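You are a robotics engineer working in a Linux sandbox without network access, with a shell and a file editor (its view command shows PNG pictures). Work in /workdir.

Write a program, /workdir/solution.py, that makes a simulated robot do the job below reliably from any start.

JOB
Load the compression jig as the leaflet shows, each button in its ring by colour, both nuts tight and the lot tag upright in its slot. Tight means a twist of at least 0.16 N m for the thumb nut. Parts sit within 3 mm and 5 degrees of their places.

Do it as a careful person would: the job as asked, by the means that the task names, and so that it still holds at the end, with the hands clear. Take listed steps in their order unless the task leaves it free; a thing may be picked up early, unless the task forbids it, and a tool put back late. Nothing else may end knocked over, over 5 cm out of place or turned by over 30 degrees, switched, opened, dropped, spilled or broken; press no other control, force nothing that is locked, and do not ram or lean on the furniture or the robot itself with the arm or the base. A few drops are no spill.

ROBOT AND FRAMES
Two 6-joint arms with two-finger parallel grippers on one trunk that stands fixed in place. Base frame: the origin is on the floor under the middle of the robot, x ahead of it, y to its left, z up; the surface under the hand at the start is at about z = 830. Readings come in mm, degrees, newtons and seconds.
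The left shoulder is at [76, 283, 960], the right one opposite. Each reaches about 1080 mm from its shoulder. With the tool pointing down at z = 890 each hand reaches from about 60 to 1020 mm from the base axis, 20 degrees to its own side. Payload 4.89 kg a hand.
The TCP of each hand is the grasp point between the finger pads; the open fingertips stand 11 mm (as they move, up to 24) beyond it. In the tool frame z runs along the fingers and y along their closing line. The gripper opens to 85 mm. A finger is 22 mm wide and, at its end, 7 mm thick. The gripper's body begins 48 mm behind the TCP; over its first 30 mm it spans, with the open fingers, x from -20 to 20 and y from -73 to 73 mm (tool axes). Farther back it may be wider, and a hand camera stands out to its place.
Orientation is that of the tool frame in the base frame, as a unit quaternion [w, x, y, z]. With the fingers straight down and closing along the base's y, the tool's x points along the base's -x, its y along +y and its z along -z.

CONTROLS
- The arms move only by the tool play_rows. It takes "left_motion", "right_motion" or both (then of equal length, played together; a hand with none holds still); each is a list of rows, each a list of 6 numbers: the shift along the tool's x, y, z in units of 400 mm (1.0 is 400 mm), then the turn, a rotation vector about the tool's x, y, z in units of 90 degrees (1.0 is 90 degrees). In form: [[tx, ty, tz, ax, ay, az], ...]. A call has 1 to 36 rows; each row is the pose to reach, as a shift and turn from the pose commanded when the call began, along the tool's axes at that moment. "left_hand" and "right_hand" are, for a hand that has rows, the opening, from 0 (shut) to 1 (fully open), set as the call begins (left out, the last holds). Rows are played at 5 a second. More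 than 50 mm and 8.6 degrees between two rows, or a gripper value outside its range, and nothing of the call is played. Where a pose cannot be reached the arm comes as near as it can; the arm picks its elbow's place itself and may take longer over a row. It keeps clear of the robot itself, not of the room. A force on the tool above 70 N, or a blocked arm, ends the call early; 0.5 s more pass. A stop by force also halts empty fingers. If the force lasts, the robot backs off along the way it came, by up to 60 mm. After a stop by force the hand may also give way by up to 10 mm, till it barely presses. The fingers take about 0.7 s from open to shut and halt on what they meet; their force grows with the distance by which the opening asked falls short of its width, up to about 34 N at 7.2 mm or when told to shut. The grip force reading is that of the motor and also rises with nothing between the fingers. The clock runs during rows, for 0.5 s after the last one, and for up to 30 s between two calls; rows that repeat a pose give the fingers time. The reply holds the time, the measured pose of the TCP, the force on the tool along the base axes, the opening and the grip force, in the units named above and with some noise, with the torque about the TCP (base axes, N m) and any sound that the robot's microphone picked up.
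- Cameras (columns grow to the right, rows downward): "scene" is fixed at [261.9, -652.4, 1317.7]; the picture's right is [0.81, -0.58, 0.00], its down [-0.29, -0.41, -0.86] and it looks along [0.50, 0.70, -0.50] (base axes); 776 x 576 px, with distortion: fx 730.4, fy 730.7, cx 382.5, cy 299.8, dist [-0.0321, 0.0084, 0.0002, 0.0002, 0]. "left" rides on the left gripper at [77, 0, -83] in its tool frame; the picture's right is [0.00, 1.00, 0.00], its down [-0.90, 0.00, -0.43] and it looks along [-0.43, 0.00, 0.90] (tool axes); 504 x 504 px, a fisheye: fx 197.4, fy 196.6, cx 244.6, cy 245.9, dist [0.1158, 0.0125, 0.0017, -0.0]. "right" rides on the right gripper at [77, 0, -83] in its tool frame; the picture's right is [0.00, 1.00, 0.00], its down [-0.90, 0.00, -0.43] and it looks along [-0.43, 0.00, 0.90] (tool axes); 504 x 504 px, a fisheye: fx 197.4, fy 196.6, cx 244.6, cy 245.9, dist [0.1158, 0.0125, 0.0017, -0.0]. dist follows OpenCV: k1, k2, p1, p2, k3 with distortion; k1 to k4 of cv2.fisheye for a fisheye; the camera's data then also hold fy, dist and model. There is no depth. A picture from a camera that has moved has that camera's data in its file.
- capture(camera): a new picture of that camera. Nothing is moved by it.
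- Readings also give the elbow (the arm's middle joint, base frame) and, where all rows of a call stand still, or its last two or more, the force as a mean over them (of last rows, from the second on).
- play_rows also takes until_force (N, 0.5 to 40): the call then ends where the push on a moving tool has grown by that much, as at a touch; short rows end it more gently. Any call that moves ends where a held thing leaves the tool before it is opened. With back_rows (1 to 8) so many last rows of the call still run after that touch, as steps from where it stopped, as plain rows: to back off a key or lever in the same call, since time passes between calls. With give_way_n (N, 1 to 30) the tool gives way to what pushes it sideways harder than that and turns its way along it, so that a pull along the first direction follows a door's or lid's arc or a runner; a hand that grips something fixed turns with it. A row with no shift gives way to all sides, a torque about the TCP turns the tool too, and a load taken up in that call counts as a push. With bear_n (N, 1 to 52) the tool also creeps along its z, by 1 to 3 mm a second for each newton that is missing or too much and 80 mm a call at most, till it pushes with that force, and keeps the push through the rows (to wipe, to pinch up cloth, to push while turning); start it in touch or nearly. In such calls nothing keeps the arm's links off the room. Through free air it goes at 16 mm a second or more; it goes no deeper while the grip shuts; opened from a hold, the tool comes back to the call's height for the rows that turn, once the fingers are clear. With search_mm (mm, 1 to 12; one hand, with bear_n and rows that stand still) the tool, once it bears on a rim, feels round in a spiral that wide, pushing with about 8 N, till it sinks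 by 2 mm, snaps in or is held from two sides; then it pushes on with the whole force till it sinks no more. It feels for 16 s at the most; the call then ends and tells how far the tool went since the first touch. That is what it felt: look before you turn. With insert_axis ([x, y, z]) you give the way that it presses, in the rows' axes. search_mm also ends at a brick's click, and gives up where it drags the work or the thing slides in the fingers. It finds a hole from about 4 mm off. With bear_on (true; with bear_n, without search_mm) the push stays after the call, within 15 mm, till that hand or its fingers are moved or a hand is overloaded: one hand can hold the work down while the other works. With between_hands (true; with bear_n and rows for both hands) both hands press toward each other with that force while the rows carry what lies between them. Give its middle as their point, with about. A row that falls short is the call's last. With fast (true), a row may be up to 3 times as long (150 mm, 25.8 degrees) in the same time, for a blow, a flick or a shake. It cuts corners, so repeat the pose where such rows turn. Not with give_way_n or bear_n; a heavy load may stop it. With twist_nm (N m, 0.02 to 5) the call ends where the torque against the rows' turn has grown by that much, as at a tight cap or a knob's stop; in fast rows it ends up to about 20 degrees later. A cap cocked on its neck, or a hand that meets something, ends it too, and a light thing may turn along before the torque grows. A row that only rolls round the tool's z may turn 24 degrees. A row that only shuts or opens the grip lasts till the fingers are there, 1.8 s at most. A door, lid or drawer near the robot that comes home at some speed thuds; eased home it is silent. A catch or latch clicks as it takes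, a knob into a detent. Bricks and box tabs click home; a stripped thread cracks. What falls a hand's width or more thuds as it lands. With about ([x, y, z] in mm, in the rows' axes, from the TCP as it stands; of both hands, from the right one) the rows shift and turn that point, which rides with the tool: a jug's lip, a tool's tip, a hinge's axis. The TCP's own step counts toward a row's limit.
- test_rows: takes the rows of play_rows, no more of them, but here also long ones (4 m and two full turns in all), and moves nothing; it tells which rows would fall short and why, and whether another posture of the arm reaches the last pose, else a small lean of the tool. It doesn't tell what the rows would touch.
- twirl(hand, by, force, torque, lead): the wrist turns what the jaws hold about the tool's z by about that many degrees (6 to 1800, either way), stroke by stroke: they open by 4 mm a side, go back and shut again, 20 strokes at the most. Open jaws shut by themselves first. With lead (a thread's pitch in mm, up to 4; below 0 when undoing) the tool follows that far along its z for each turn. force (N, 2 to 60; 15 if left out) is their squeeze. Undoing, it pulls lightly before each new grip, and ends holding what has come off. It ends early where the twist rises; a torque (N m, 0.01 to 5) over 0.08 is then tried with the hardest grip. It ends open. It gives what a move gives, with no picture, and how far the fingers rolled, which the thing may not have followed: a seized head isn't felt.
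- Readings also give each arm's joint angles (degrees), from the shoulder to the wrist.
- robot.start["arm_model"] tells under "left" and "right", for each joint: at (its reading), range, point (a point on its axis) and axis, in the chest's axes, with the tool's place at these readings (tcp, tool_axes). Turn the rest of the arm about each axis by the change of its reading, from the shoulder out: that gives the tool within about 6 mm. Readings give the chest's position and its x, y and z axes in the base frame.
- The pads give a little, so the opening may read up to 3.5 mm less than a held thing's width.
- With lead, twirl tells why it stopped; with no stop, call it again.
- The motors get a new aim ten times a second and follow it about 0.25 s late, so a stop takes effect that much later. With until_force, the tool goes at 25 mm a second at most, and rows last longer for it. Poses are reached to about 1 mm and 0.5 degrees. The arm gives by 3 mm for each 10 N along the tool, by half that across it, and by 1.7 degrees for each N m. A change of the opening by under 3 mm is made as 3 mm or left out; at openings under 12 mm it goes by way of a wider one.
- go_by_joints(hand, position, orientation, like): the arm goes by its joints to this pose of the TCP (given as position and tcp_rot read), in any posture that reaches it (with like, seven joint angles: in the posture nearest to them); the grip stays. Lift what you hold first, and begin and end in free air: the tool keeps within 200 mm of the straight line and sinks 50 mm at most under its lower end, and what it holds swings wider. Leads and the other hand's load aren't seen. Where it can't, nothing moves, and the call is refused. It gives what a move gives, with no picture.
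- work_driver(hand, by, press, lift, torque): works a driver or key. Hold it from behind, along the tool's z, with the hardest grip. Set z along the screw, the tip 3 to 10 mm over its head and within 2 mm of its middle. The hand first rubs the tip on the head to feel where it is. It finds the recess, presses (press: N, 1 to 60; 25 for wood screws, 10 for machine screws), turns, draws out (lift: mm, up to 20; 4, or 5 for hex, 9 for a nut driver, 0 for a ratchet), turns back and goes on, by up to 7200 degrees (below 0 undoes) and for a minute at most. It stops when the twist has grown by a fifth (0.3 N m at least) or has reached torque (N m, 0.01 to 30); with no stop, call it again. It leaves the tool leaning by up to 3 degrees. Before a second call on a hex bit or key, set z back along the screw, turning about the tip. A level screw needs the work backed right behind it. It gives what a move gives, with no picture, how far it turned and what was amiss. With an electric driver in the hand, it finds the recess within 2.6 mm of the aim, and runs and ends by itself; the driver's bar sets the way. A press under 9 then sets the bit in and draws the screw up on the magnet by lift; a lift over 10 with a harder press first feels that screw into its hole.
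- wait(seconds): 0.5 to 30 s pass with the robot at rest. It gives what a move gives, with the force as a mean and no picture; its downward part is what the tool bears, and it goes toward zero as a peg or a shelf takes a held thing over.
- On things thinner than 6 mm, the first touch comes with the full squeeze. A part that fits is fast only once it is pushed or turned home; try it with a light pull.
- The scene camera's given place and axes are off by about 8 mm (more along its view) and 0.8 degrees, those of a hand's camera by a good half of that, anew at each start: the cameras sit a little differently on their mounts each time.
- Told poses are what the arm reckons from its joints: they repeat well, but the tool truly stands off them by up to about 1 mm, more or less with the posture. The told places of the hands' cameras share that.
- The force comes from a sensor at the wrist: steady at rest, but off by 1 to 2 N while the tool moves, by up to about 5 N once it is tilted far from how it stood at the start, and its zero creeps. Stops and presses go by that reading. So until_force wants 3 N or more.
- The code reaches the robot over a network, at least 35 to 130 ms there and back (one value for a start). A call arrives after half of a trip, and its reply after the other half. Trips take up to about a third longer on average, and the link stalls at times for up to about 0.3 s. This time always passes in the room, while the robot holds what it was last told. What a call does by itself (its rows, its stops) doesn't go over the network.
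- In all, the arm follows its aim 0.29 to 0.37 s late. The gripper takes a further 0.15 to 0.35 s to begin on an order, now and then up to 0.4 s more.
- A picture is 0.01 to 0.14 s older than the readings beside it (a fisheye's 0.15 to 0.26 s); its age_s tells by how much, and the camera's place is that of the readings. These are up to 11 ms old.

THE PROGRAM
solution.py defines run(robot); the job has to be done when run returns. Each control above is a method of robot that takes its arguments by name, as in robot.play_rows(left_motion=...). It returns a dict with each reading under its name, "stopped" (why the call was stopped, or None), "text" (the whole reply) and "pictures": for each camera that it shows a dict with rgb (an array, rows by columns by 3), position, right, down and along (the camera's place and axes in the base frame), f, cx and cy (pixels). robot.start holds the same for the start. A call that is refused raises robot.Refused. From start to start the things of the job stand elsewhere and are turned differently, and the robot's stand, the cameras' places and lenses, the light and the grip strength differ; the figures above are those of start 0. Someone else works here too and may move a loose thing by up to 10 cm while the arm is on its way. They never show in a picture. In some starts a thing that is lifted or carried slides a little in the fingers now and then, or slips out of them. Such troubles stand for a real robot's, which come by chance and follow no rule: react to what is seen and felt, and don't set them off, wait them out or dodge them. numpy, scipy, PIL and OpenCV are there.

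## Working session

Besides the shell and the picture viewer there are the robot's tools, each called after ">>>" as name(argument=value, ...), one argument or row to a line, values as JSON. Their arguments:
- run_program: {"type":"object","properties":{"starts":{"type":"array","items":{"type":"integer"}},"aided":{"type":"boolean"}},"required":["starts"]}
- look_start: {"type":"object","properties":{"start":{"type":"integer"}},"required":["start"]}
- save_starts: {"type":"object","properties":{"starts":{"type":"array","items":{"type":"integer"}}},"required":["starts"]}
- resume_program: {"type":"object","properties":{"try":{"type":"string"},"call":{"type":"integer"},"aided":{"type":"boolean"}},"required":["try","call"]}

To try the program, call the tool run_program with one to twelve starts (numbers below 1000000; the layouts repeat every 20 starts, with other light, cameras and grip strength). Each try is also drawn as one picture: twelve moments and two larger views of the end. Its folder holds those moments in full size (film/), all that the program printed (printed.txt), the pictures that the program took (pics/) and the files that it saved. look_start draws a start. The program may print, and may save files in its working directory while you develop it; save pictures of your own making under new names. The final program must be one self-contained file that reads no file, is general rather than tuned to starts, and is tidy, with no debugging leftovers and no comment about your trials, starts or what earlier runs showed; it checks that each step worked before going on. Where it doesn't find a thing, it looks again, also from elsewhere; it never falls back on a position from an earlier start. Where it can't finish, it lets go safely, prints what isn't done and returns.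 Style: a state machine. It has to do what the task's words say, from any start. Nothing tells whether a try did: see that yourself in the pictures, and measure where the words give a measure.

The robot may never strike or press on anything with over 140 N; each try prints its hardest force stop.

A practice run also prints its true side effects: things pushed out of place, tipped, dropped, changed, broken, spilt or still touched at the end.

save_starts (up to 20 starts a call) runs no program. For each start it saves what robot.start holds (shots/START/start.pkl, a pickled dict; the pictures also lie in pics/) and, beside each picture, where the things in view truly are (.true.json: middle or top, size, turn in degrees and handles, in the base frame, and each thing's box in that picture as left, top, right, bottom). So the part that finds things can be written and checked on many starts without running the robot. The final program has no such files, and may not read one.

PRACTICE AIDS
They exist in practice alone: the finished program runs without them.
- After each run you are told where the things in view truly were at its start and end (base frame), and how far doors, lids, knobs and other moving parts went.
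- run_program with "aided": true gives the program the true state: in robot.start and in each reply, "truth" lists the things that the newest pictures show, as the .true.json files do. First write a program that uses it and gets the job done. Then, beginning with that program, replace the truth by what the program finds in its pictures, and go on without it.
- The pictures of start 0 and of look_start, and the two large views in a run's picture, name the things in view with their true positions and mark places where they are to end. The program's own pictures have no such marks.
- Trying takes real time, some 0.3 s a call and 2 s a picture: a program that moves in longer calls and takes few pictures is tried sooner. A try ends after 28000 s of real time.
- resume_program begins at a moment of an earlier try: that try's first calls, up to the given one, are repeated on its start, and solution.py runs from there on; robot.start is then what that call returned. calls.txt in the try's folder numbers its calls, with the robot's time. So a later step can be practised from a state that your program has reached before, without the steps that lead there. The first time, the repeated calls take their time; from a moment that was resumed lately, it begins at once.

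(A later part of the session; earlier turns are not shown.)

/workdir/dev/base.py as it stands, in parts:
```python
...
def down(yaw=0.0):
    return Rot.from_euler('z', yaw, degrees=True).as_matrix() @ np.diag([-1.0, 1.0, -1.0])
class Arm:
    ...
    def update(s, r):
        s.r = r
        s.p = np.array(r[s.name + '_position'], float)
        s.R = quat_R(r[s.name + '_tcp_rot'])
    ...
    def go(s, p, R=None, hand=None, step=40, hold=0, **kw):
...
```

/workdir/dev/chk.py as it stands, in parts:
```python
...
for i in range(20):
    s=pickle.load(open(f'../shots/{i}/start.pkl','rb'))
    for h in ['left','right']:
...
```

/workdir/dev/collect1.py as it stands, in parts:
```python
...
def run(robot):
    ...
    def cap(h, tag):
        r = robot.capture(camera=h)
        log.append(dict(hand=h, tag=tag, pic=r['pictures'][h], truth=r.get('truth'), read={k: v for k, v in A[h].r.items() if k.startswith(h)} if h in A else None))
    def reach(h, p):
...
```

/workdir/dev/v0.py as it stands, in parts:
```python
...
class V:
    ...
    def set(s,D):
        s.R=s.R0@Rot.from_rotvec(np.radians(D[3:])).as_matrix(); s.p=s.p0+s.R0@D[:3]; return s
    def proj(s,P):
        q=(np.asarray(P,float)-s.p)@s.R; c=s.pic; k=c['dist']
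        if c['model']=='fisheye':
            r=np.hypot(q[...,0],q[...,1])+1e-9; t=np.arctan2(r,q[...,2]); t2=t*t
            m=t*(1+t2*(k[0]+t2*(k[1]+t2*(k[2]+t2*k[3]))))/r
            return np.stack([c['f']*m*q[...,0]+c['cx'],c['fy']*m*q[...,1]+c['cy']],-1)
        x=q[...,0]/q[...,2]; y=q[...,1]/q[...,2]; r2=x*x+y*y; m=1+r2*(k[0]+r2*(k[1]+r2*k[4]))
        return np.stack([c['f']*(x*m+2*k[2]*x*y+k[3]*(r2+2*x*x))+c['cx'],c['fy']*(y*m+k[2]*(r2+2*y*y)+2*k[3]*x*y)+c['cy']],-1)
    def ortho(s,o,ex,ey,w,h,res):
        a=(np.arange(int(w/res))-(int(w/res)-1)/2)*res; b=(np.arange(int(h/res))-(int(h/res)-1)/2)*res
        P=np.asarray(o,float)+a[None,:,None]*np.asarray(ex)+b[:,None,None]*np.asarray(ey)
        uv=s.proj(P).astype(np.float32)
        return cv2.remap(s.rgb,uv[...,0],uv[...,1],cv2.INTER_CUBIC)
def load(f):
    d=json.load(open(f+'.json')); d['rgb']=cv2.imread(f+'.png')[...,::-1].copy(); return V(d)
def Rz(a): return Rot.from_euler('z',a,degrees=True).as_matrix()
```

View /workdir/dev/a.png

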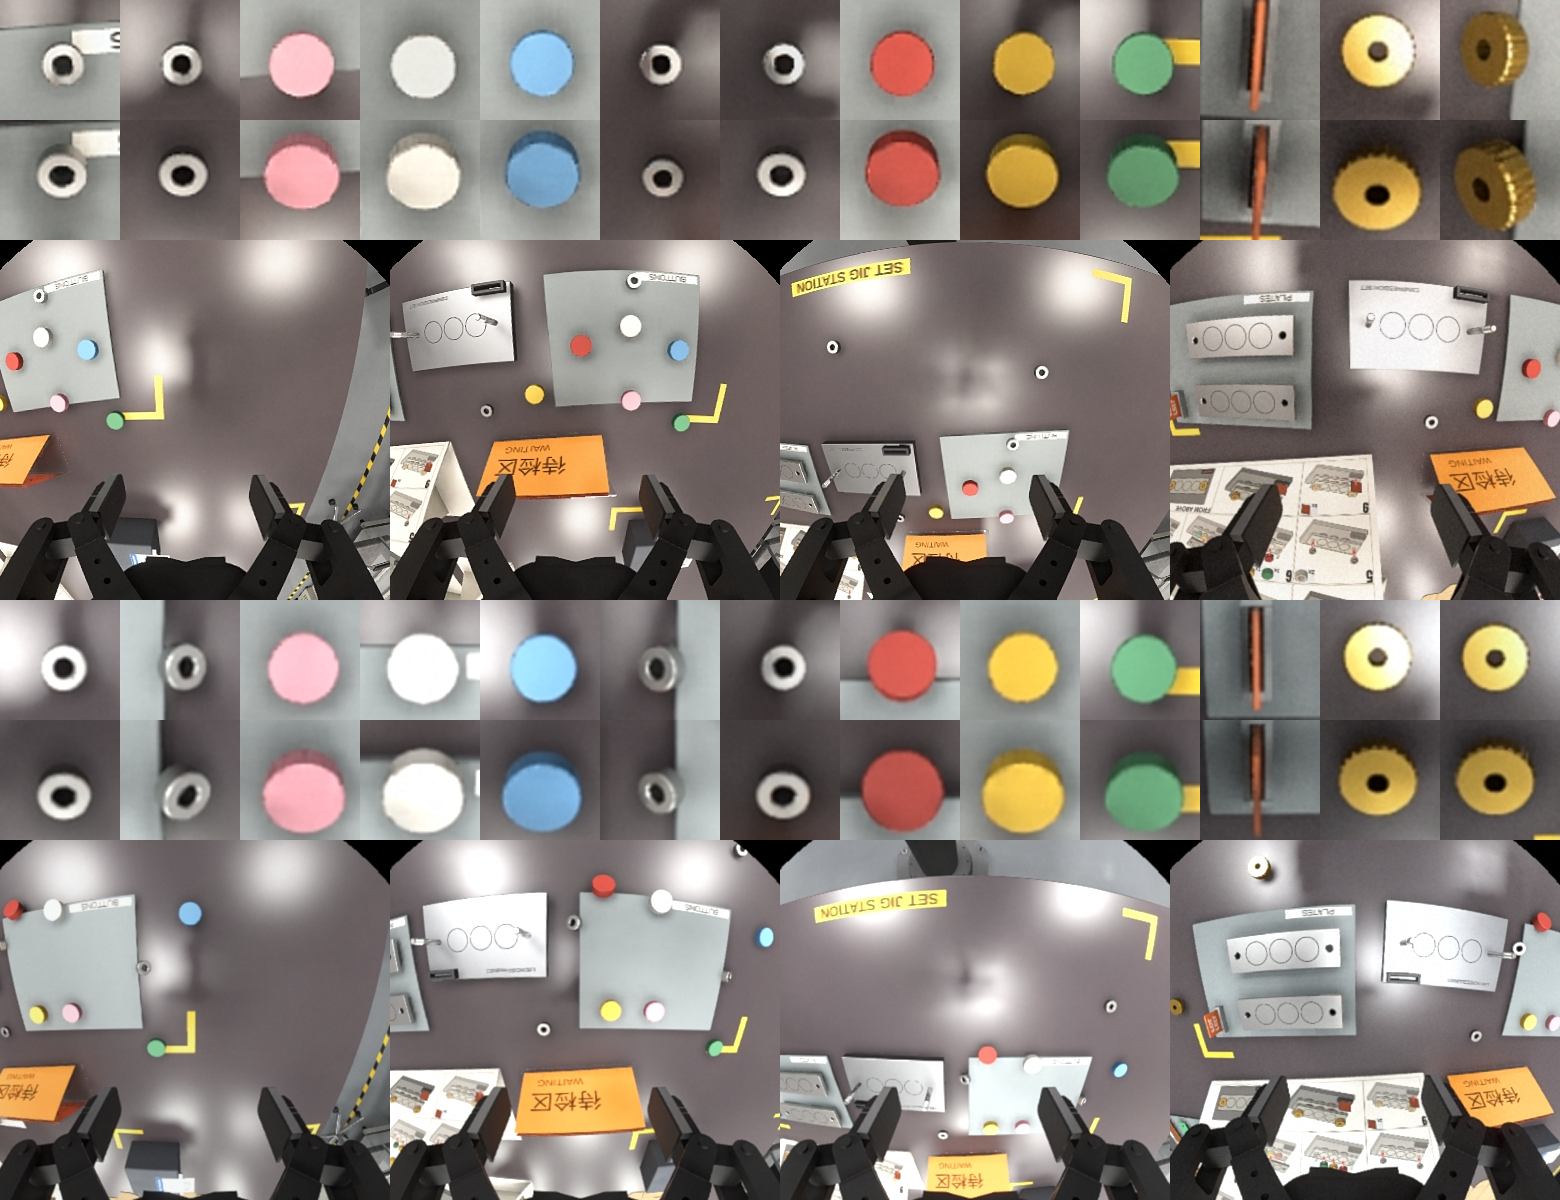

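>>> run_program(
  starts=[20,1,2,4,6,7,10,14,16,17],
  aided=true,
)

```text
start 20: the program ran to its end; ended at 131 s after 122 calls; force stops 0; side effects: none; picture: runs/006_start20/film.png
truly, at the start (base frame, mm): compression jig middle [764.0, 113.0, 865.0], turned 171.0 degrees; steel spacer middle [878.0, 507.0, 835.0], turned 15.0 degrees; steel spacer middle [579.0, 216.0, 835.0], turned 25.0 degrees; test button middle [792.0, 414.0, 844.0], turned -121.0 degrees; test button middle [718.0, 396.0, 844.0], turned -78.0 degrees; test button middle [618.0, 437.0, 844.0], turned -105.0 degrees; platen middle [703.0, -87.0, 850.0], turned -92.0 degrees; steel spacer middle [626.0, 126.0, 835.0], turned -8.0 degrees; steel spacer middle [637.0, 181.0, 835.0], turned 152.0 degrees; test button middle [712.0, 276.0, 842.0], turned -163.0 degrees; test button middle [849.0, 331.0, 836.0], turned 19.0 degrees; test button middle [760.0, 471.0, 844.0], turned -78.0 degrees; platen middle [791.0, -89.0, 850.0], turned -92.0 degrees; lot tag middle [795.0, -215.0, 859.0], turned -2.0 degrees; thumb nut middle [541.0, -285.0, 838.0], turned -32.0 degrees; thumb nut middle [677.0, -308.0, 838.0], turned -74.0 degrees
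truly, at the end (base frame, mm): compression jig middle [764.0, 113.0, 865.0], turned 171.0 degrees; steel spacer middle [878.0, 507.0, 835.0], turned 15.0 degrees; steel spacer middle [579.0, 216.0, 835.0], turned 25.0 degrees; test button middle [792.0, 414.0, 844.0], turned -121.0 degrees; test button middle [718.0, 396.0, 844.0], turned -78.0 degrees; test button middle [618.0, 437.0, 844.0], turned -105.0 degrees; platen middle [703.0, -87.0, 850.0], turned -92.0 degrees; steel spacer middle [626.0, 126.0, 835.0], turned -8.0 degrees; steel spacer middle [637.0, 181.0, 835.0], turned 152.0 degrees; test button middle [712.0, 276.0, 842.0], turned -163.0 degrees; test button middle [849.0, 331.0, 836.0], turned 19.0 degrees; test button middle [760.0, 471.0, 844.0], turned -78.0 degrees; platen middle [791.0, -89.0, 850.0], turned -92.0 degrees; lot tag middle [795.0, -215.0, 859.0], turned -2.0 degrees; thumb nut middle [541.0, -285.0, 838.0], turned -32.0 degrees; thumb nut middle [677.0, -308.0, 838.0], turned -74.0 degrees

start 1: the program ran to its end; ended at 143 s after 122 calls; force stops 0; side effects: none; picture: runs/006_start1/film.png
truly, at the start (base frame, mm): compression jig middle [710.0, -13.0, 865.0], turned 102.0 degrees; steel spacer middle [539.0, 214.0, 835.0], turned 75.0 degrees; steel spacer middle [540.0, 22.0, 835.0], turned -112.0 degrees; test button middle [810.0, 141.0, 836.0], turned -85.0 degrees; test button middle [698.0, 240.0, 844.0], turned -90.0 degrees; test button middle [632.0, 363.0, 840.0], turned 84.0 degrees; platen middle [654.0, -230.0, 850.0], turned -90.0 degrees; steel spacer middle [583.0, 29.0, 835.0], turned -162.0 degrees; steel spacer middle [793.0, 409.0, 835.0], turned -2.0 degrees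; test button middle [657.0, 126.0, 843.0], turned -142.0 degrees; test button middle [742.0, 135.0, 844.0], turned 103.0 degrees; test button middle [687.0, 361.0, 841.0], turned 131.0 degrees; platen middle [742.0, -230.0, 850.0], turned -90.0 degrees; lot tag middle [750.0, -355.0, 859.0], turned 0.0 degrees; thumb nut middle [456.0, -252.0, 838.0], turned -14.0 degrees; thumb nut middle [692.0, -428.0, 838.0], turned -162.0 degrees
truly, at the end (base frame, mm): compression jig middle [710.0, -13.0, 865.0], turned 102.0 degrees; steel spacer middle [539.0, 214.0, 835.0], turned 75.0 degrees; steel spacer middle [540.0, 22.0, 835.0], turned -112.0 degrees; test button middle [810.0, 141.0, 836.0], turned -85.0 degrees; test button middle [698.0, 240.0, 844.0], turned -90.0 degrees; test button middle [632.0, 363.0, 840.0], turned 84.0 degrees; platen middle [654.0, -230.0, 850.0], turned -90.0 degrees; steel spacer middle [583.0, 29.0, 835.0], turned -162.0 degrees; steel spacer middle [744.0, 453.0, 835.0], turned -2.0 degrees; test button middle [657.0, 126.0, 843.0], turned -142.0 degrees; test button middle [742.0, 135.0, 844.0], turned 103.0 degrees; test button middle [687.0, 361.0, 841.0], turned 131.0 degrees; platen middle [742.0, -230.0, 850.0], turned -90.0 degrees; lot tag middle [750.0, -355.0, 859.0], turned 0.0 degrees; thumb nut middle [456.0, -252.0, 838.0], turned -14.0 degrees; thumb nut middle [692.0, -428.0, 838.0], turned -162.0 degrees

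start 2: the program ran to its end; ended at 139 s after 122 calls; force stops 0; side effects: none; picture: runs/006_start2/film.png
truly, at the start (base frame, mm): compression jig middle [828.0, 187.0, 865.0], turned 171.0 degrees; steel spacer middle [592.0, 283.0, 835.0], turned 141.0 degrees; steel spacer middle [699.0, 469.0, 843.0], turned 144.0 degrees; test button middle [937.0, 433.0, 836.0], turned -107.0 degrees; test button middle [779.0, 408.0, 844.0], turned 61.0 degrees; test button middle [635.0, 486.0, 836.0], turned -96.0 degrees; platen middle [773.0, -62.0, 850.0], turned -97.0 degrees; steel spacer middle [606.0, 107.0, 835.0], turned -97.0 degrees; steel spacer middle [631.0, 47.0, 835.0], turned 75.0 degrees; test button middle [798.0, 325.0, 844.0], turned -90.0 degrees; test button middle [867.0, 352.0, 844.0], turned 5.0 degrees; test button middle [857.0, 574.0, 836.0], turned 105.0 degrees; platen middle [861.0, -72.0, 850.0], turned -97.0 degrees; lot tag middle [854.0, -197.0, 859.0], turned -7.0 degrees; thumb nut middle [722.0, -253.0, 838.0], turned -95.0 degrees; thumb nut middle [815.0, -303.0, 838.0], turned -174.0 degrees
truly, at the end (base frame, mm): compression jig middle [828.0, 187.0, 865.0], turned 171.0 degrees; steel spacer middle [592.0, 283.0, 835.0], turned 141.0 degrees; steel spacer middle [699.0, 469.0, 843.0], turned 144.0 degrees; test button middle [937.0, 433.0, 836.0], turned -107.0 degrees; test button middle [779.0, 408.0, 844.0], turned 61.0 degrees; test button middle [635.0, 486.0, 836.0], turned -96.0 degrees; platen middle [773.0, -62.0, 850.0], turned -97.0 degrees; steel spacer middle [606.0, 107.0, 835.0], turned -97.0 degrees; steel spacer middle [631.0, 47.0, 835.0], turned 75.0 degrees;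 test button middle [798.0, 325.0, 844.0], turned -90.0 degrees; test button middle [867.0, 352.0, 844.0], turned 5.0 degrees; test button middle [857.0, 574.0, 836.0], turned 105.0 degrees; platen middle [861.0, -72.0, 850.0], turned -97.0 degrees; lot tag middle [854.0, -197.0, 859.0], turned -7.0 degrees; thumb nut middle [815.0, -303.0, 838.0], turned -174.0 degrees; parts board middle [790.0, 390.0, 834.0], turned -90.0 degrees

start 4: the program ran to its end; ended at 142 s after 122 calls; force stops 0; side effects: none; picture: runs/006_start4/film.png
truly, at the start (base frame, mm): compression jig middle [628.0, 16.0, 865.0], turned -170.0 degrees; steel spacer middle [559.0, 387.0, 835.0], turned 63.0 degrees; steel spacer middle [611.0, 303.0, 843.0], turned -98.0 degrees; test button middle [737.0, 270.0, 841.0], turned 27.0 degrees; test button middle [587.0, 202.0, 844.0], turned 92.0 degrees; test button middle [726.0, 432.0, 836.0], turned -140.0 degrees; platen middle [604.0, -180.0, 850.0], turned -90.0 degrees; steel spacer middle [772.0, 183.0, 835.0], turned -26.0 degrees; steel spacer middle [377.0, 153.0, 835.0], turned -170.0 degrees; test button middle [677.0, 127.0, 843.0], turned 83.0 degrees; test button middle [726.0, 177.0, 844.0], turned 73.0 degrees; test button middle [736.0, 339.0, 841.0], turned 45.0 degrees; platen middle [692.0, -180.0, 850.0], turned -90.0 degrees; lot tag middle [700.0, -305.0, 859.0], turned 0.0 degrees; thumb nut middle [520.0, -392.0, 838.0], turned 87.0 degrees; thumb nut middle [584.0, -395.0, 838.0], turned -65.0 degrees
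truly, at the end (base frame, mm): compression jig middle [628.0, 16.0, 865.0], turned -170.0 degrees; steel spacer middle [559.0, 387.0, 835.0], turned 63.0 degrees; steel spacer middle [611.0, 303.0, 843.0], turned -98.0 degrees; test button middle [737.0, 270.0, 841.0], turned 27.0 degrees; test button middle [587.0, 202.0, 844.0], turned 92.0 degrees; test button middle [726.0, 432.0, 836.0], turned -140.0 degrees; platen middle [604.0, -180.0, 850.0], turned -90.0 degrees; steel spacer middle [772.0, 183.0, 835.0], turned -26.0 degrees; steel spacer middle [377.0, 153.0, 835.0], turned -170.0 degrees; test button middle [677.0, 127.0, 843.0], turned 83.0 degrees; test button middle [726.0, 177.0, 844.0], turned 73.0 degrees; test button middle [736.0, 339.0, 841.0], turned 45.0 degrees; platen middle [692.0, -180.0, 850.0], turned -90.0 degrees; lot tag middle [700.0, -305.0, 859.0], turned 0.0 degrees; thumb nut middle [520.0, -392.0, 838.0], turned 87.0 degrees; thumb nut middle [584.0, -395.0, 838.0], turned -65.0 degrees

start 6: the program ran to its end; ended at 132 s after 122 calls; force stops 0; side effects: none; picture: runs/006_start6/film.png
truly, at the start (base frame, mm): compression jig middle [780.0, 100.0, 865.0], turned -90.0 degrees; steel spacer middle [870.0, 131.0, 835.0], turned 20.0 degrees; steel spacer middle [629.0, 400.0, 835.0], turned 162.0 degrees; test button middle [834.0, 316.0, 844.0], turned -91.0 degrees; test button middle [778.0, 317.0, 844.0], turned -91.0 degrees; test button middle [664.0, 344.0, 840.0], turned 38.0 degrees; platen middle [753.0, -130.0, 850.0], turned -84.0 degrees; steel spacer middle [899.0, 210.0, 835.0], turned -105.0 degrees; steel spacer middle [603.0, 62.0, 835.0], turned -85.0 degrees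; test button middle [756.0, 231.0, 844.0], turned -6.0 degrees; test button middle [809.0, 249.0, 844.0], turned -115.0 degrees; test button middle [802.0, 430.0, 843.0], turned 9.0 degrees; platen middle [841.0, -121.0, 850.0], turned -84.0 degrees; lot tag middle [861.0, -245.0, 859.0], turned 6.0 degrees; thumb nut middle [701.0, -272.0, 842.0], turned 113.0 degrees; thumb nut middle [665.0, -343.0, 838.0], turned -180.0 degrees
truly, at the end (base frame, mm): compression jig middle [780.0, 100.0, 865.0], turned -90.0 degrees; steel spacer middle [870.0, 131.0, 835.0], turned 20.0 degrees; steel spacer middle [629.0, 400.0, 835.0], turned 162.0 degrees; test button middle [834.0, 316.0, 844.0], turned -91.0 degrees; test button middle [778.0, 317.0, 844.0], turned -91.0 degrees; test button middle [664.0, 344.0, 840.0], turned 38.0 degrees; platen middle [753.0, -130.0, 850.0], turned -84.0 degrees; steel spacer middle [899.0, 210.0, 835.0], turned -105.0 degrees; steel spacer middle [603.0, 62.0, 835.0], turned -85.0 degrees; test button middle [756.0, 231.0, 844.0], turned -6.0 degrees; test button middle [809.0, 249.0, 844.0], turned -115.0 degrees; test button middle [802.0, 430.0, 843.0], turned 9.0 degrees; platen middle [841.0, -121.0, 850.0], turned -84.0 degrees; lot tag middle [861.0, -245.0, 859.0], turned 6.0 degrees; thumb nut middle [701.0, -272.0, 842.0], turned 113.0 degrees; thumb nut middle [665.0, -343.0, 838.0], turned -180.0 degrees

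start 7: the program ran to its end; ended at 132 s after 122 calls; force stops 0; side effects: none; picture: runs/006_start7/film.png
truly, at the start (base frame, mm): compression jig middle [780.0, 50.0, 865.0], turned -90.0 degrees; steel spacer middle [779.0, 449.0, 835.0], turned -89.0 degrees; steel spacer middle [891.0, 126.0, 835.0], turned 168.0 degrees; test button middle [854.0, 290.0, 844.0], turned -90.0 degrees; test button middle [745.0, 255.0, 844.0], turned -32.0 degrees; test button middle [749.0, 332.0, 844.0], turned 89.0 degrees; platen middle [783.0, -164.0, 850.0], turned -91.0 degrees; steel spacer middle [690.0, 295.0, 840.0], turned -90.0 degrees; steel spacer middle [654.0, 314.0, 835.0], turned -174.0 degrees; test button middle [718.0, 187.0, 844.0], turned 146.0 degrees; test button middle [845.0, 203.0, 844.0], turned -24.0 degrees; test button middle [940.0, 335.0, 836.0], turned 15.0 degrees; platen middle [871.0, -165.0, 850.0], turned -91.0 degrees; lot tag middle [877.0, -290.0, 859.0], turned -1.0 degrees; thumb nut middle [679.0, -297.0, 838.0], turned -145.0 degrees; thumb nut middle [770.0, -404.0, 838.0], turned 65.0 degrees
truly, at the end (base frame, mm): compression jig middle [780.0, 50.0, 865.0], turned -90.0 degrees; steel spacer middle [779.0, 449.0, 835.0], turned -89.0 degrees; steel spacer middle [891.0, 126.0, 835.0], turned 168.0 degrees; test button middle [854.0, 290.0, 844.0], turned -90.0 degrees; test button middle [831.0, 254.0, 844.0], turned -31.0 degrees; test button middle [749.0, 332.0, 844.0], turned 89.0 degrees; platen middle [783.0, -164.0, 850.0], turned -91.0 degrees; steel spacer middle [690.0, 295.0, 840.0], turned -90.0 degrees; steel spacer middle [654.0, 314.0, 835.0], turned -174.0 degrees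; test button middle [718.0, 187.0, 844.0], turned 146.0 degrees; test button middle [845.0, 203.0, 844.0], turned -24.0 degrees; test button middle [940.0, 335.0, 836.0], turned 15.0 degrees; platen middle [871.0, -165.0, 850.0], turned -91.0 degrees; lot tag middle [877.0, -290.0, 859.0], turned -1.0 degrees; thumb nut middle [679.0, -297.0, 838.0], turned -145.0 degrees; thumb nut middle [770.0, -404.0, 838.0], turned 65.0 degrees

start 10: the program ran to its end; ended at 145 s after 122 calls; force stops 0; side effects: none; picture: runs/006_start10/film.png
truly, at the start (base frame, mm): compression jig middle [780.0, 100.0, 865.0], turned -90.0 degrees; steel spacer middle [844.0, 234.0, 843.0], turned -99.0 degrees; steel spacer middle [873.0, 48.0, 835.0], turned -77.0 degrees; test button middle [864.0, 350.0, 844.0], turned -179.0 degrees; test button middle [751.0, 395.0, 844.0], turned 75.0 degrees; test button middle [688.0, 442.0, 841.0], turned 148.0 degrees; platen middle [722.0, -117.0, 850.0], turned -92.0 degrees; steel spacer middle [700.0, 207.0, 835.0], turned 2.0 degrees; steel spacer middle [624.0, 102.0, 835.0], turned 44.0 degrees; test button middle [799.0, 224.0, 842.0], turned 30.0 degrees; test button middle [892.0, 275.0, 842.0], turned 49.0 degrees; test button middle [858.0, 483.0, 836.0], turned -153.0 degrees; platen middle [810.0, -121.0, 850.0], turned -92.0 degrees; lot tag middle [813.0, -246.0, 859.0], turned -2.0 degrees; thumb nut middle [591.0, -263.0, 838.0], turned -63.0 degrees; thumb nut middle [873.0, -326.0, 838.0], turned 123.0 degrees
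truly, at the end (base frame, mm): compression jig middle [780.0, 100.0, 865.0], turned -90.0 degrees; steel spacer middle [844.0, 234.0, 843.0], turned -99.0 degrees; steel spacer middle [873.0, 48.0, 835.0], turned -77.0 degrees; test button middle [864.0, 350.0, 844.0], turned -179.0 degrees; test button middle [751.0, 395.0, 844.0], turned 75.0 degrees; test button middle [688.0, 442.0, 841.0], turned 148.0 degrees; platen middle [722.0, -117.0, 850.0], turned -92.0 degrees; steel spacer middle [700.0, 207.0, 835.0], turned 2.0 degrees; steel spacer middle [624.0, 102.0, 835.0], turned 44.0 degrees; test button middle [799.0, 224.0, 842.0], turned 30.0 degrees; test button middle [892.0, 275.0, 842.0], turned 49.0 degrees; test button middle [858.0, 483.0, 836.0], turned -153.0 degrees; platen middle [810.0, -121.0, 850.0], turned -92.0 degrees; lot tag middle [813.0, -246.0, 859.0], turned -2.0 degrees; thumb nut middle [591.0, -263.0, 838.0], turned -63.0 degrees; thumb nut middle [873.0, -326.0, 838.0], turned 123.0 degrees

start 14: the program ran to its end; ended at 140 s after 122 calls; force stops 0; side effects: none; picture: runs/006_start14/film.png
truly, at the start (base frame, mm): compression jig middle [780.0, 0.0, 865.0], turned -90.0 degrees; steel spacer middle [871.0, 18.0, 835.0], turned -82.0 degrees; steel spacer middle [548.0, 80.0, 835.0], turned -80.0 degrees; test button middle [913.0, 242.0, 836.0], turned -167.0 degrees; test button middle [792.0, 229.0, 844.0], turned -89.0 degrees; test button middle [698.0, 391.0, 836.0], turned 9.0 degrees; platen middle [761.0, -239.0, 850.0], turned -89.0 degrees; steel spacer middle [592.0, 104.0, 835.0], turned -45.0 degrees; steel spacer middle [864.0, -50.0, 835.0], turned 102.0 degrees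; test button middle [771.0, 123.0, 844.0], turned -79.0 degrees; test button middle [860.0, 202.0, 844.0], turned 23.0 degrees; test button middle [925.0, 346.0, 836.0], turned 25.0 degrees; platen middle [849.0, -237.0, 850.0], turned -89.0 degrees; lot tag middle [860.0, -362.0, 859.0], turned 1.0 degrees; thumb nut middle [595.0, -139.0, 838.0], turned -3.0 degrees; thumb nut middle [712.0, -364.0, 846.0], turned -111.0 degrees
truly, at the end (base frame, mm): compression jig middle [780.0, 0.0, 865.0], turned -90.0 degrees; steel spacer middle [871.0, 18.0, 835.0], turned -82.0 degrees; steel spacer middle [548.0, 80.0, 835.0], turned -80.0 degrees; test button middle [913.0, 242.0, 836.0], turned -167.0 degrees; test button middle [792.0, 229.0, 844.0], turned -89.0 degrees; test button middle [698.0, 391.0, 836.0], turned 9.0 degrees; platen middle [761.0, -239.0, 850.0], turned -89.0 degrees; steel spacer middle [592.0, 104.0, 835.0], turned -45.0 degrees; steel spacer middle [864.0, -50.0, 835.0], turned 102.0 degrees; test button middle [771.0, 123.0, 844.0], turned -79.0 degrees; test button middle [860.0, 202.0, 844.0], turned 23.0 degrees; test button middle [925.0, 346.0, 836.0], turned 25.0 degrees; platen middle [849.0, -237.0, 850.0], turned -89.0 degrees; lot tag middle [860.0, -362.0, 859.0], turned 1.0 degrees; thumb nut middle [595.0, -139.0, 838.0], turned -3.0 degrees; thumb nut middle [712.0, -364.0, 846.0], turned -111.0 degrees
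go left [871.  18. 935.] [861.5  14.6 935.2] None
go left [871.  18. 940.] [869.7  18.  919.9] None
go left [869.7  18.  940. ] [867.7  19.5 929.4] None
go left [864. -50. 935.] [835.6 -35.6 935.4] None
go left [864. -50. 920.] [837.  -35.4 934.3] None
go left [864. -50. 940.] [837.8 -36.5 933.9] None
go left [837.8 -36.5 940. ] [836.9 -36.3 936.3] None

start 16: the program ran to its end; ended at 136 s after 122 calls; force stops 0; side effects: none; picture: runs/006_start16/film.png
truly, at the start (base frame, mm): compression jig middle [680.0, 100.0, 865.0], turned -90.0 degrees; steel spacer middle [658.0, 224.0, 839.0], turned 38.0 degrees; steel spacer middle [684.0, 512.0, 835.0], turned -94.0 degrees; test button middle [760.0, 326.0, 844.0], turned -146.0 degrees; test button middle [663.0, 353.0, 844.0], turned 109.0 degrees; test button middle [618.0, 457.0, 841.0], turned 103.0 degrees; platen middle [664.0, -116.0, 850.0], turned -89.0 degrees; steel spacer middle [543.0, 442.0, 835.0], turned -95.0 degrees; steel spacer middle [818.0, 527.0, 835.0], turned -32.0 degrees; test button middle [697.0, 294.0, 844.0], turned 105.0 degrees; test button middle [754.0, 275.0, 844.0], turned -90.0 degrees; test button middle [776.0, 418.0, 844.0], turned 5.0 degrees; platen middle [752.0, -115.0, 850.0], turned -89.0 degrees; lot tag middle [762.0, -240.0, 859.0], turned 1.0 degrees; thumb nut middle [685.0, -359.0, 838.0], turned 37.0 degrees; thumb nut middle [753.0, -331.0, 838.0], turned -95.0 degrees
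truly, at the end (base frame, mm): compression jig middle [680.0, 100.0, 865.0], turned -90.0 degrees; steel spacer middle [658.0, 224.0, 839.0], turned 38.0 degrees; steel spacer middle [684.0, 512.0, 835.0], turned -94.0 degrees; test button middle [760.0, 326.0, 844.0], turned -146.0 degrees; test button middle [663.0, 353.0, 844.0], turned 109.0 degrees; test button middle [618.0, 457.0, 841.0], turned 103.0 degrees; platen middle [664.0, -116.0, 850.0], turned -89.0 degrees; steel spacer middle [543.0, 442.0, 835.0], turned -95.0 degrees; steel spacer middle [818.0, 527.0, 835.0], turned -32.0 degrees; test button middle [697.0, 294.0, 844.0], turned 105.0 degrees; test button middle [754.0, 275.0, 844.0], turned -90.0 degrees; test button middle [776.0, 418.0, 844.0], turned 5.0 degrees; platen middle [752.0, -115.0, 850.0], turned -89.0 degrees; lot tag middle [762.0, -240.0, 859.0], turned 1.0 degrees; thumb nut middle [685.0, -359.0, 838.0], turned 37.0 degrees; thumb nut middle [753.0, -331.0, 838.0], turned -95.0 degrees

start 17: the program ran to its end; ended at 131 s after 122 calls; force stops 0; side effects: none; picture: runs/006_start17/film.png
truly, at the start (base frame, mm): compression jig middle [688.0, 70.0, 865.0], turned 172.0 degrees; steel spacer middle [737.0, 458.0, 835.0], turned -154.0 degrees; steel spacer middle [558.0, 427.0, 835.0], turned 161.0 degrees; test button middle [837.0, 330.0, 836.0], turned -163.0 degrees; test button middle [727.0, 294.0, 844.0], turned -18.0 degrees; test button middle [605.0, 442.0, 836.0], turned 89.0 degrees; platen middle [580.0, -171.0, 850.0], turned -114.0 degrees; steel spacer middle [550.0, 169.0, 835.0], turned 145.0 degrees; steel spacer middle [796.0, 174.0, 835.0], turned -70.0 degrees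; test button middle [698.0, 225.0, 844.0], turned -90.0 degrees; test button middle [745.0, 173.0, 842.0], turned 2.0 degrees; test button middle [743.0, 373.0, 844.0], turned 4.0 degrees; platen middle [660.0, -208.0, 850.0], turned -114.0 degrees; lot tag middle [616.0, -325.0, 859.0], turned -24.0 degrees; thumb nut middle [484.0, -223.0, 842.0], turned -18.0 degrees; thumb nut middle [639.0, -431.0, 838.0], turned -7.0 degrees
truly, at the end (base frame, mm): compression jig middle [688.0, 70.0, 865.0], turned 172.0 degrees; steel spacer middle [814.0, 518.0, 835.0], turned -148.0 degrees; steel spacer middle [558.0, 427.0, 835.0], turned 161.0 degrees; test button middle [837.0, 330.0, 836.0], turned -163.0 degrees; test button middle [727.0, 294.0, 844.0], turned -18.0 degrees; test button middle [605.0, 442.0, 836.0], turned 89.0 degrees; platen middle [580.0, -171.0, 850.0], turned -114.0 degrees; steel spacer middle [550.0, 169.0, 835.0], turned 145.0 degrees; steel spacer middle [796.0, 174.0, 835.0], turned -70.0 degrees; test button middle [698.0, 225.0, 844.0], turned -90.0 degrees; test button middle [745.0, 173.0, 842.0], turned 2.0 degrees; test button middle [743.0, 373.0, 844.0], turned 4.0 degrees; platen middle [660.0, -208.0, 850.0], turned -114.0 degrees; lot tag middle [616.0, -325.0, 859.0], turned -24.0 degrees; thumb nut middle [484.0, -223.0, 842.0], turned -18.0 degrees; thumb nut middle [639.0, -431.0, 838.0], turned -7.0 degrees
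```

```bash
cd /workdir
cd dev; cat > g2.py <<'EOF'
from v0 import *
import sys,glob
def circ(c,r,n):
    a=np.arange(n)*2*np.pi/n
    return np.c_[c[0]+r*np.cos(a),c[1]+r*np.sin(a),np.full(n,c[2])],np.c_[-np.sin(a),np.cos(a),0*a]
def seg(a,b,n):
    a=np.array(a,float);b=np.array(b,float);t=(np.arange(n)+.5)/n
    return a+t[:,None]*(b-a),np.tile((b-a)/np.linalg.norm(b-a),(n,1))
def search(v,P,T,kind,k):
    u=v.proj(P); t=v.proj(P+.1*T)-u; t/=np.linalg.norm(t,axis=1)[:,None]; n=np.c_[t[:,1],-t[:,0]]
    s=np.arange(-k-2,k+2.01,.25)
    X=u[:,None]+s[None,:,None]*n[:,None]
    I=sum(map_coordinates(v.g,[(X+d*t[:,None])[...,1],(X+d*t[:,None])[...,0]],order=3,mode='nearest') for d in(-.7,0,.7))/3
    if kind=='line': S=(I[:,:-12]+I[:,12:])/2-I[:,6:-6]
    else: S=np.abs(I[:,9:-3]-I[:,3:-9])
    s=s[6:-6]; j=S[:,1:-1].argmax(1)+1; i=np.arange(len(j)); a,b,c=S[i,j-1],S[i,j],S[i,j+1]
    off=s[j]+.25*np.clip(.5*(a-c)/(a-2*b+c-1e-9),-1,1)
    return u+off[:,None]*n,n,b
def fit(run,which):
    D=pickle.load(open(run+'/log.pkl','rb'))
    vs=[V(e['pic']) for e in D['log'] if e['tag']==which]
    if which=='jig':
        t=[t for t in D['T'] if t['name']=='compression jig'][0]; z=846; L,W=90,55
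    else:
        t=sorted([t for t in D['T'] if t['name']=='platen'],key=lambda t:t['centre'][0])[0]; z=854; L,W=80,25
    def model(g):
        out=[(*circ((k*g[0],0,0),g[1],40),'line') for k in(-1,0,1)]
        l,w=g[2],g[3]
        cs=[(-l,-w,0),(l,-w,0),(l,w,0),(-l,w,0)]
        out+=[(*seg(cs[i],cs[(i+1)%4],20),'edge') for i in range(4)]
        if which!='jig': out+=[(*circ((k*g[4],0,0),g[5],16),'edge') for k in(-1,1)]
        return out
    x=np.r_[np.zeros(6),t['centre'][:2],t['yaw'],36.5,16.3,L,W,66.5,5]
    def world(x):
        R=Rz(x[8]); o=np.array([x[6],x[7],z])
        return [(P@R.T+o,T@R.T,k) for P,T,k in model(x[9:])]
    for k in(6,4,3,2,1.5,1.5):
        obs=[]
        for v in vs:
            v.set(x[:6]); obs.append([search(v,P,T,kd,k) for P,T,kd in world(x)])
        def res(x):
            M=world(x); r=[]
            for v,o in zip(vs,obs):
                v.set(x[:6])
                for (P,T,kd),(u,n,b) in zip(M,o):
                    r.append(((v.proj(P)-u)*n).sum(1)*(b>6)*(1 if kd=='line' else .3))
            return np.r_[np.concatenate(r),(x[9:]-[36.5,16.3,L,W,66.5,5])*(10 if k>2 else .01)]
        s=least_squares(res,x,loss='cauchy',f_scale=k/6); x=s.x
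    print(run[-12:],which,'D',x[:6].round(2),'dpose',(x[6:9]-np.r_[t['centre'][:2],t['yaw']]).round(2),'geo',x[9:].round(2),'med',np.median(np.abs(s.fun[s.fun!=0])).round(2))
    return x,vs,t
if __name__=='__main__':
  for run in sorted(glob.glob('../runs/00[56]_*'))[:8]:
    fit(run,'jig'); fit(run,'platen')
EOF
time python3 g2.py
```

```text
/005_start12 jig D [-0.3  -3.18  5.07  0.34 -0.19 -0.33] dpose [ 0.41 -0.04  0.4 ] geo [35.95 15.81 88.93 54.23 66.5   5.  ] med 0.09
/005_start12 platen D [ 2.33  2.34 -3.13 -0.34 -0.01  0.23] dpose [-0.12  0.72  0.15] geo [36.23 15.94 79.85 24.69 66.16  4.77] med 0.07
/005_start15 jig D [  2.33  -0.04 -11.91  -0.63  -0.66   0.15] dpose [-0.04  0.84 -0.25] geo [35.93 15.79 88.6  54.12 66.5   5.  ] med 0.08
/005_start15 platen D [ 1.8   0.3  12.46 -0.01 -0.28  0.04] dpose [-0.85 -0.06 -0.24] geo [36.32 15.98 80.13 24.73 66.28  4.75] med 0.08
s/006_start1 jig D [-1.63 -2.32  1.5   0.41  0.54  0.23] dpose [ 0.11 -0.72 -0.35] geo [35.74 15.73 88.39 53.91 66.5   5.  ] med 0.06
s/006_start1 platen D [ -0.87   0.02 -10.41   0.08  -0.04  -0.55] dpose [ 1.47 -0.41  0.04] geo [36.07 15.89 79.58 24.61 65.93  4.81] med 0.08
/006_start10 jig D [-0.48 -6.17 -0.16 -0.11 -0.18  0.23] dpose [-0.2  -0.32 -0.14] geo [35.99 15.82 88.89 54.16 66.5   5.  ] med 0.08
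/006_start10 platen D [ 1.78 -3.27 -5.94 -0.21  0.82  0.13] dpose [-0.79  0.24 -0.56] geo [35.92 15.79 79.37 24.5  65.6   4.69] med 0.07
/006_start14 jig D [-0.05 -1.49  6.61  0.14  0.62 -0.74] dpose [-0.34  0.21  0.46] geo [36.19 15.92 89.44 54.5  66.5   5.  ] med 0.07
/006_start14 platen D [ 1.26 -3.97 -2.49 -0.09  0.04 -0.19] dpose [-0.19 -0.85  0.35] geo [36.22 15.93 79.83 24.64 66.1   4.83] med 0.07
/006_start16 jig D [ 1.77  0.31 10.84 -0.41 -0.16 -0.15] dpose [-0.79 -0.68  0.1 ] geo [36.02 15.83 89.02 54.29 66.5   5.  ] med 0.08
/006_start16 platen D [-1.43 -3.64 -1.5  -0.13  0.11  0.25] dpose [ 0.21 -1.71 -0.21] geo [35.9  15.79 79.13 24.43 65.54  4.84] med 0.07
/006_start17 jig D [-5.17 -2.26 -1.57  0.09  0.55 -0.17] dpose [-1.55 -0.82 -0.23] geo [36.32 15.98 89.88 54.69 66.5   5.  ] med 0.09
/006_start17 platen D [ 1.09  3.24 -5.62  0.11  0.32 -0.31] dpose [-0.74 -1.16 -0.04] geo [36.08 15.87 79.64 24.66 65.9   4.67] med 0.07
s/006_start2 jig D [ 5.17  2.71  1.58  0.3   0.28 -0.07] dpose [ 0.29 -0.64  0.37] geo [35.89 15.79 88.83 53.94 66.5   5.  ] med 0.06
s/006_start2 platen D [-1.03 -7.21  4.61 -0.54 -0.32 -0.18] dpose [ 1.5  -1.55  0.29] geo [36.08 15.86 79.62 24.58 65.85  4.61] med 0.08
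real	1m9.802s
user	1m31.347s
sys	0m0.347s
```

```bash
cd /workdir
cd dev; cat > s2.py <<'EOF'
from v0 import *
ims=[]
for i in range(20):
    s=pickle.load(open(f'../shots/{i}/start.pkl','rb'))
    a=V(s['pictures']['left']).ortho([700,0,830],[0,-1,0],[-1,0,0],1300,900,3.3)
    b=V(s['pictures']['right']).ortho([700,0,830],[0,-1,0],[-1,0,0],1300,900,3.3)
    c=V(s['pictures']['scene']).ortho([700,0,830],[0,-1,0],[-1,0,0],1300,900,3.3)
    for x in range(300,1101,100):
        y=int((1150-x)/3.3); cv2.line(c,(0,y),(12,y),(0,255,255)); cv2.putText(c,str(x//100),(14,y+4),0,.4,(0,255,255))
    cv2.putText(c,str(i),(350,20),0,.6,(0,255,255),2)
    ims.append(c)
cv2.imwrite('a.png',np.vstack([np.hstack(ims[i*4:i*4+4]) for i in range(5)])[...,::-1])
EOF
python3 s2.py
```

```text
(no output)
```

View /workdir/dev/a.png

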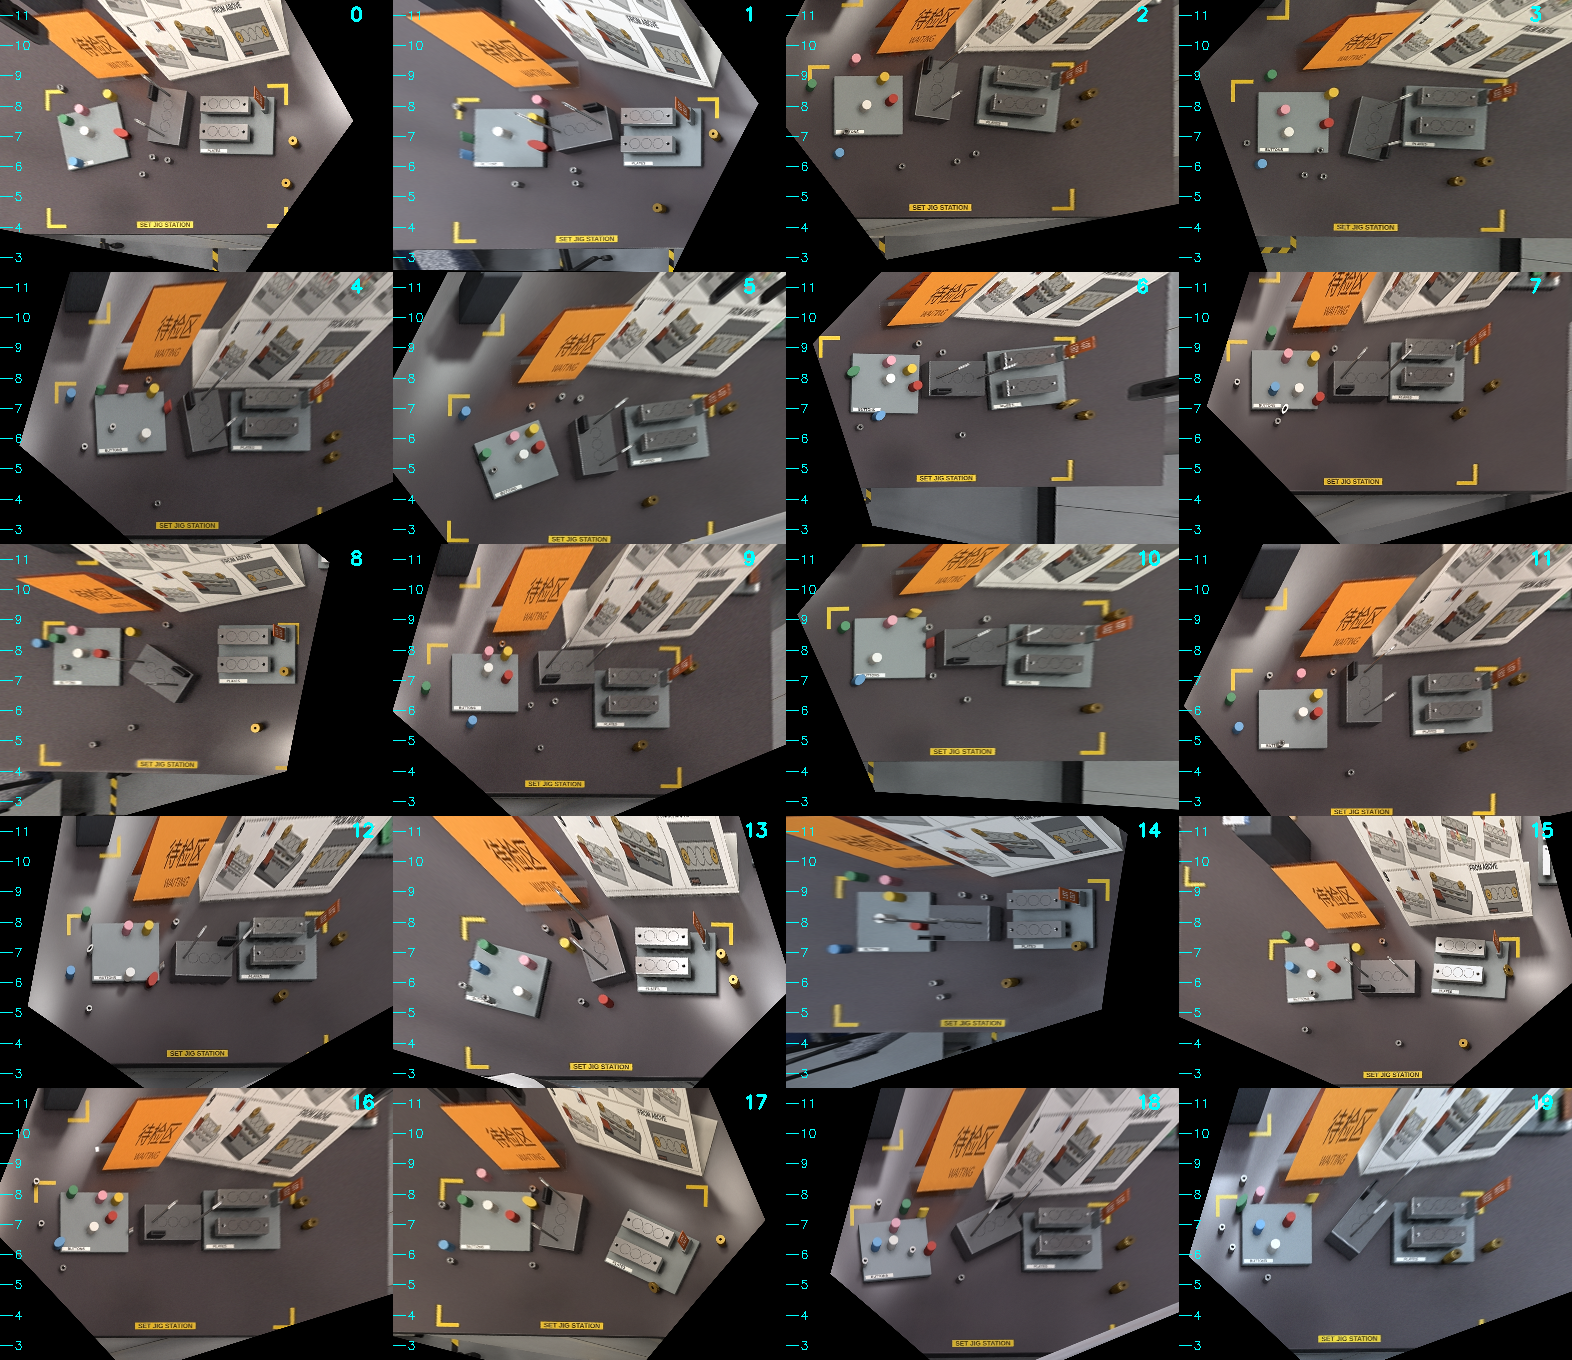

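```bash
cd /workdir
cat dev/base.py > solution.py; cat >> solution.py <<'EOF'

def run(robot):
    L = Arm(robot, 'left')
    def rel(d, hold=1, **kw):
        row = list(L.R.T @ np.array(d, float) / 400) + [0, 0, 0]
        p0 = L.p.copy()
        r = robot.play_rows(left_motion=[row] * (1 + hold), **kw); L.update(r)
        print('rel', d, 'got', np.round(L.p - p0, 2), 'at', L.p, r['left_tcp_rot'])
    L.go([520, 300, 900], down(0), hold=2)
    for d in ([0,0,0],[0,0,0],[.3,0,0],[.3,0,0],[-.3,0,0],[-.3,0,0],[0,.5,0],[0,-.5,0],[0,0,-10],[0,0,10],[0,0,-30],[0,0,30],[2,0,0],[-2,0,0],[0,2,0],[0,-2,0]): rel(d)
    for k in range(2):
        r = robot.wait(seconds=0.5); L.update(r); print('wait', L.p, r['left_contact_force'])
    for w in (85, 60, 45, 36, 28, 20, 8, 0):
        L.go([520, 300, 865], down(0), hand=w / 85, hold=4)
        r = L.go([520, 300, 835], step=5, until_force=4)
        r = robot.wait(seconds=0.5); L.update(r); print('  W', w, 'z', L.p[2], r['left_contact_force'], r['left_grip_width'])
        robot.capture(camera='left')
    J = np.array([764, 113, 0.]); Rj = Rot.from_euler('z', 171, degrees=True).as_matrix()
    for name, q, z in (('base', [0, 35, 0], 846), ('post', [66, 0, 0], 901), ('slot', [-66, -45, 0], 858), ('tray', Rj.T @ [-50, 220, 0], 838)):
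        p = J + Rj @ np.array(q, float)
        L.go([L.p[0], L.p[1], 950]); L.go([p[0], p[1], 950], down(-9)); L.go([p[0], p[1], z + 36], hold=1)
        r = L.go([p[0], p[1], z + 15], step=3, until_force=4)
        r = robot.wait(seconds=0.5); L.update(r); print('  T', name, 'z', L.p[2], r['left_contact_force'])
    print(r['text'])
    L.go([L.p[0], L.p[1], 950])
EOF
```

```text
(no output)
```

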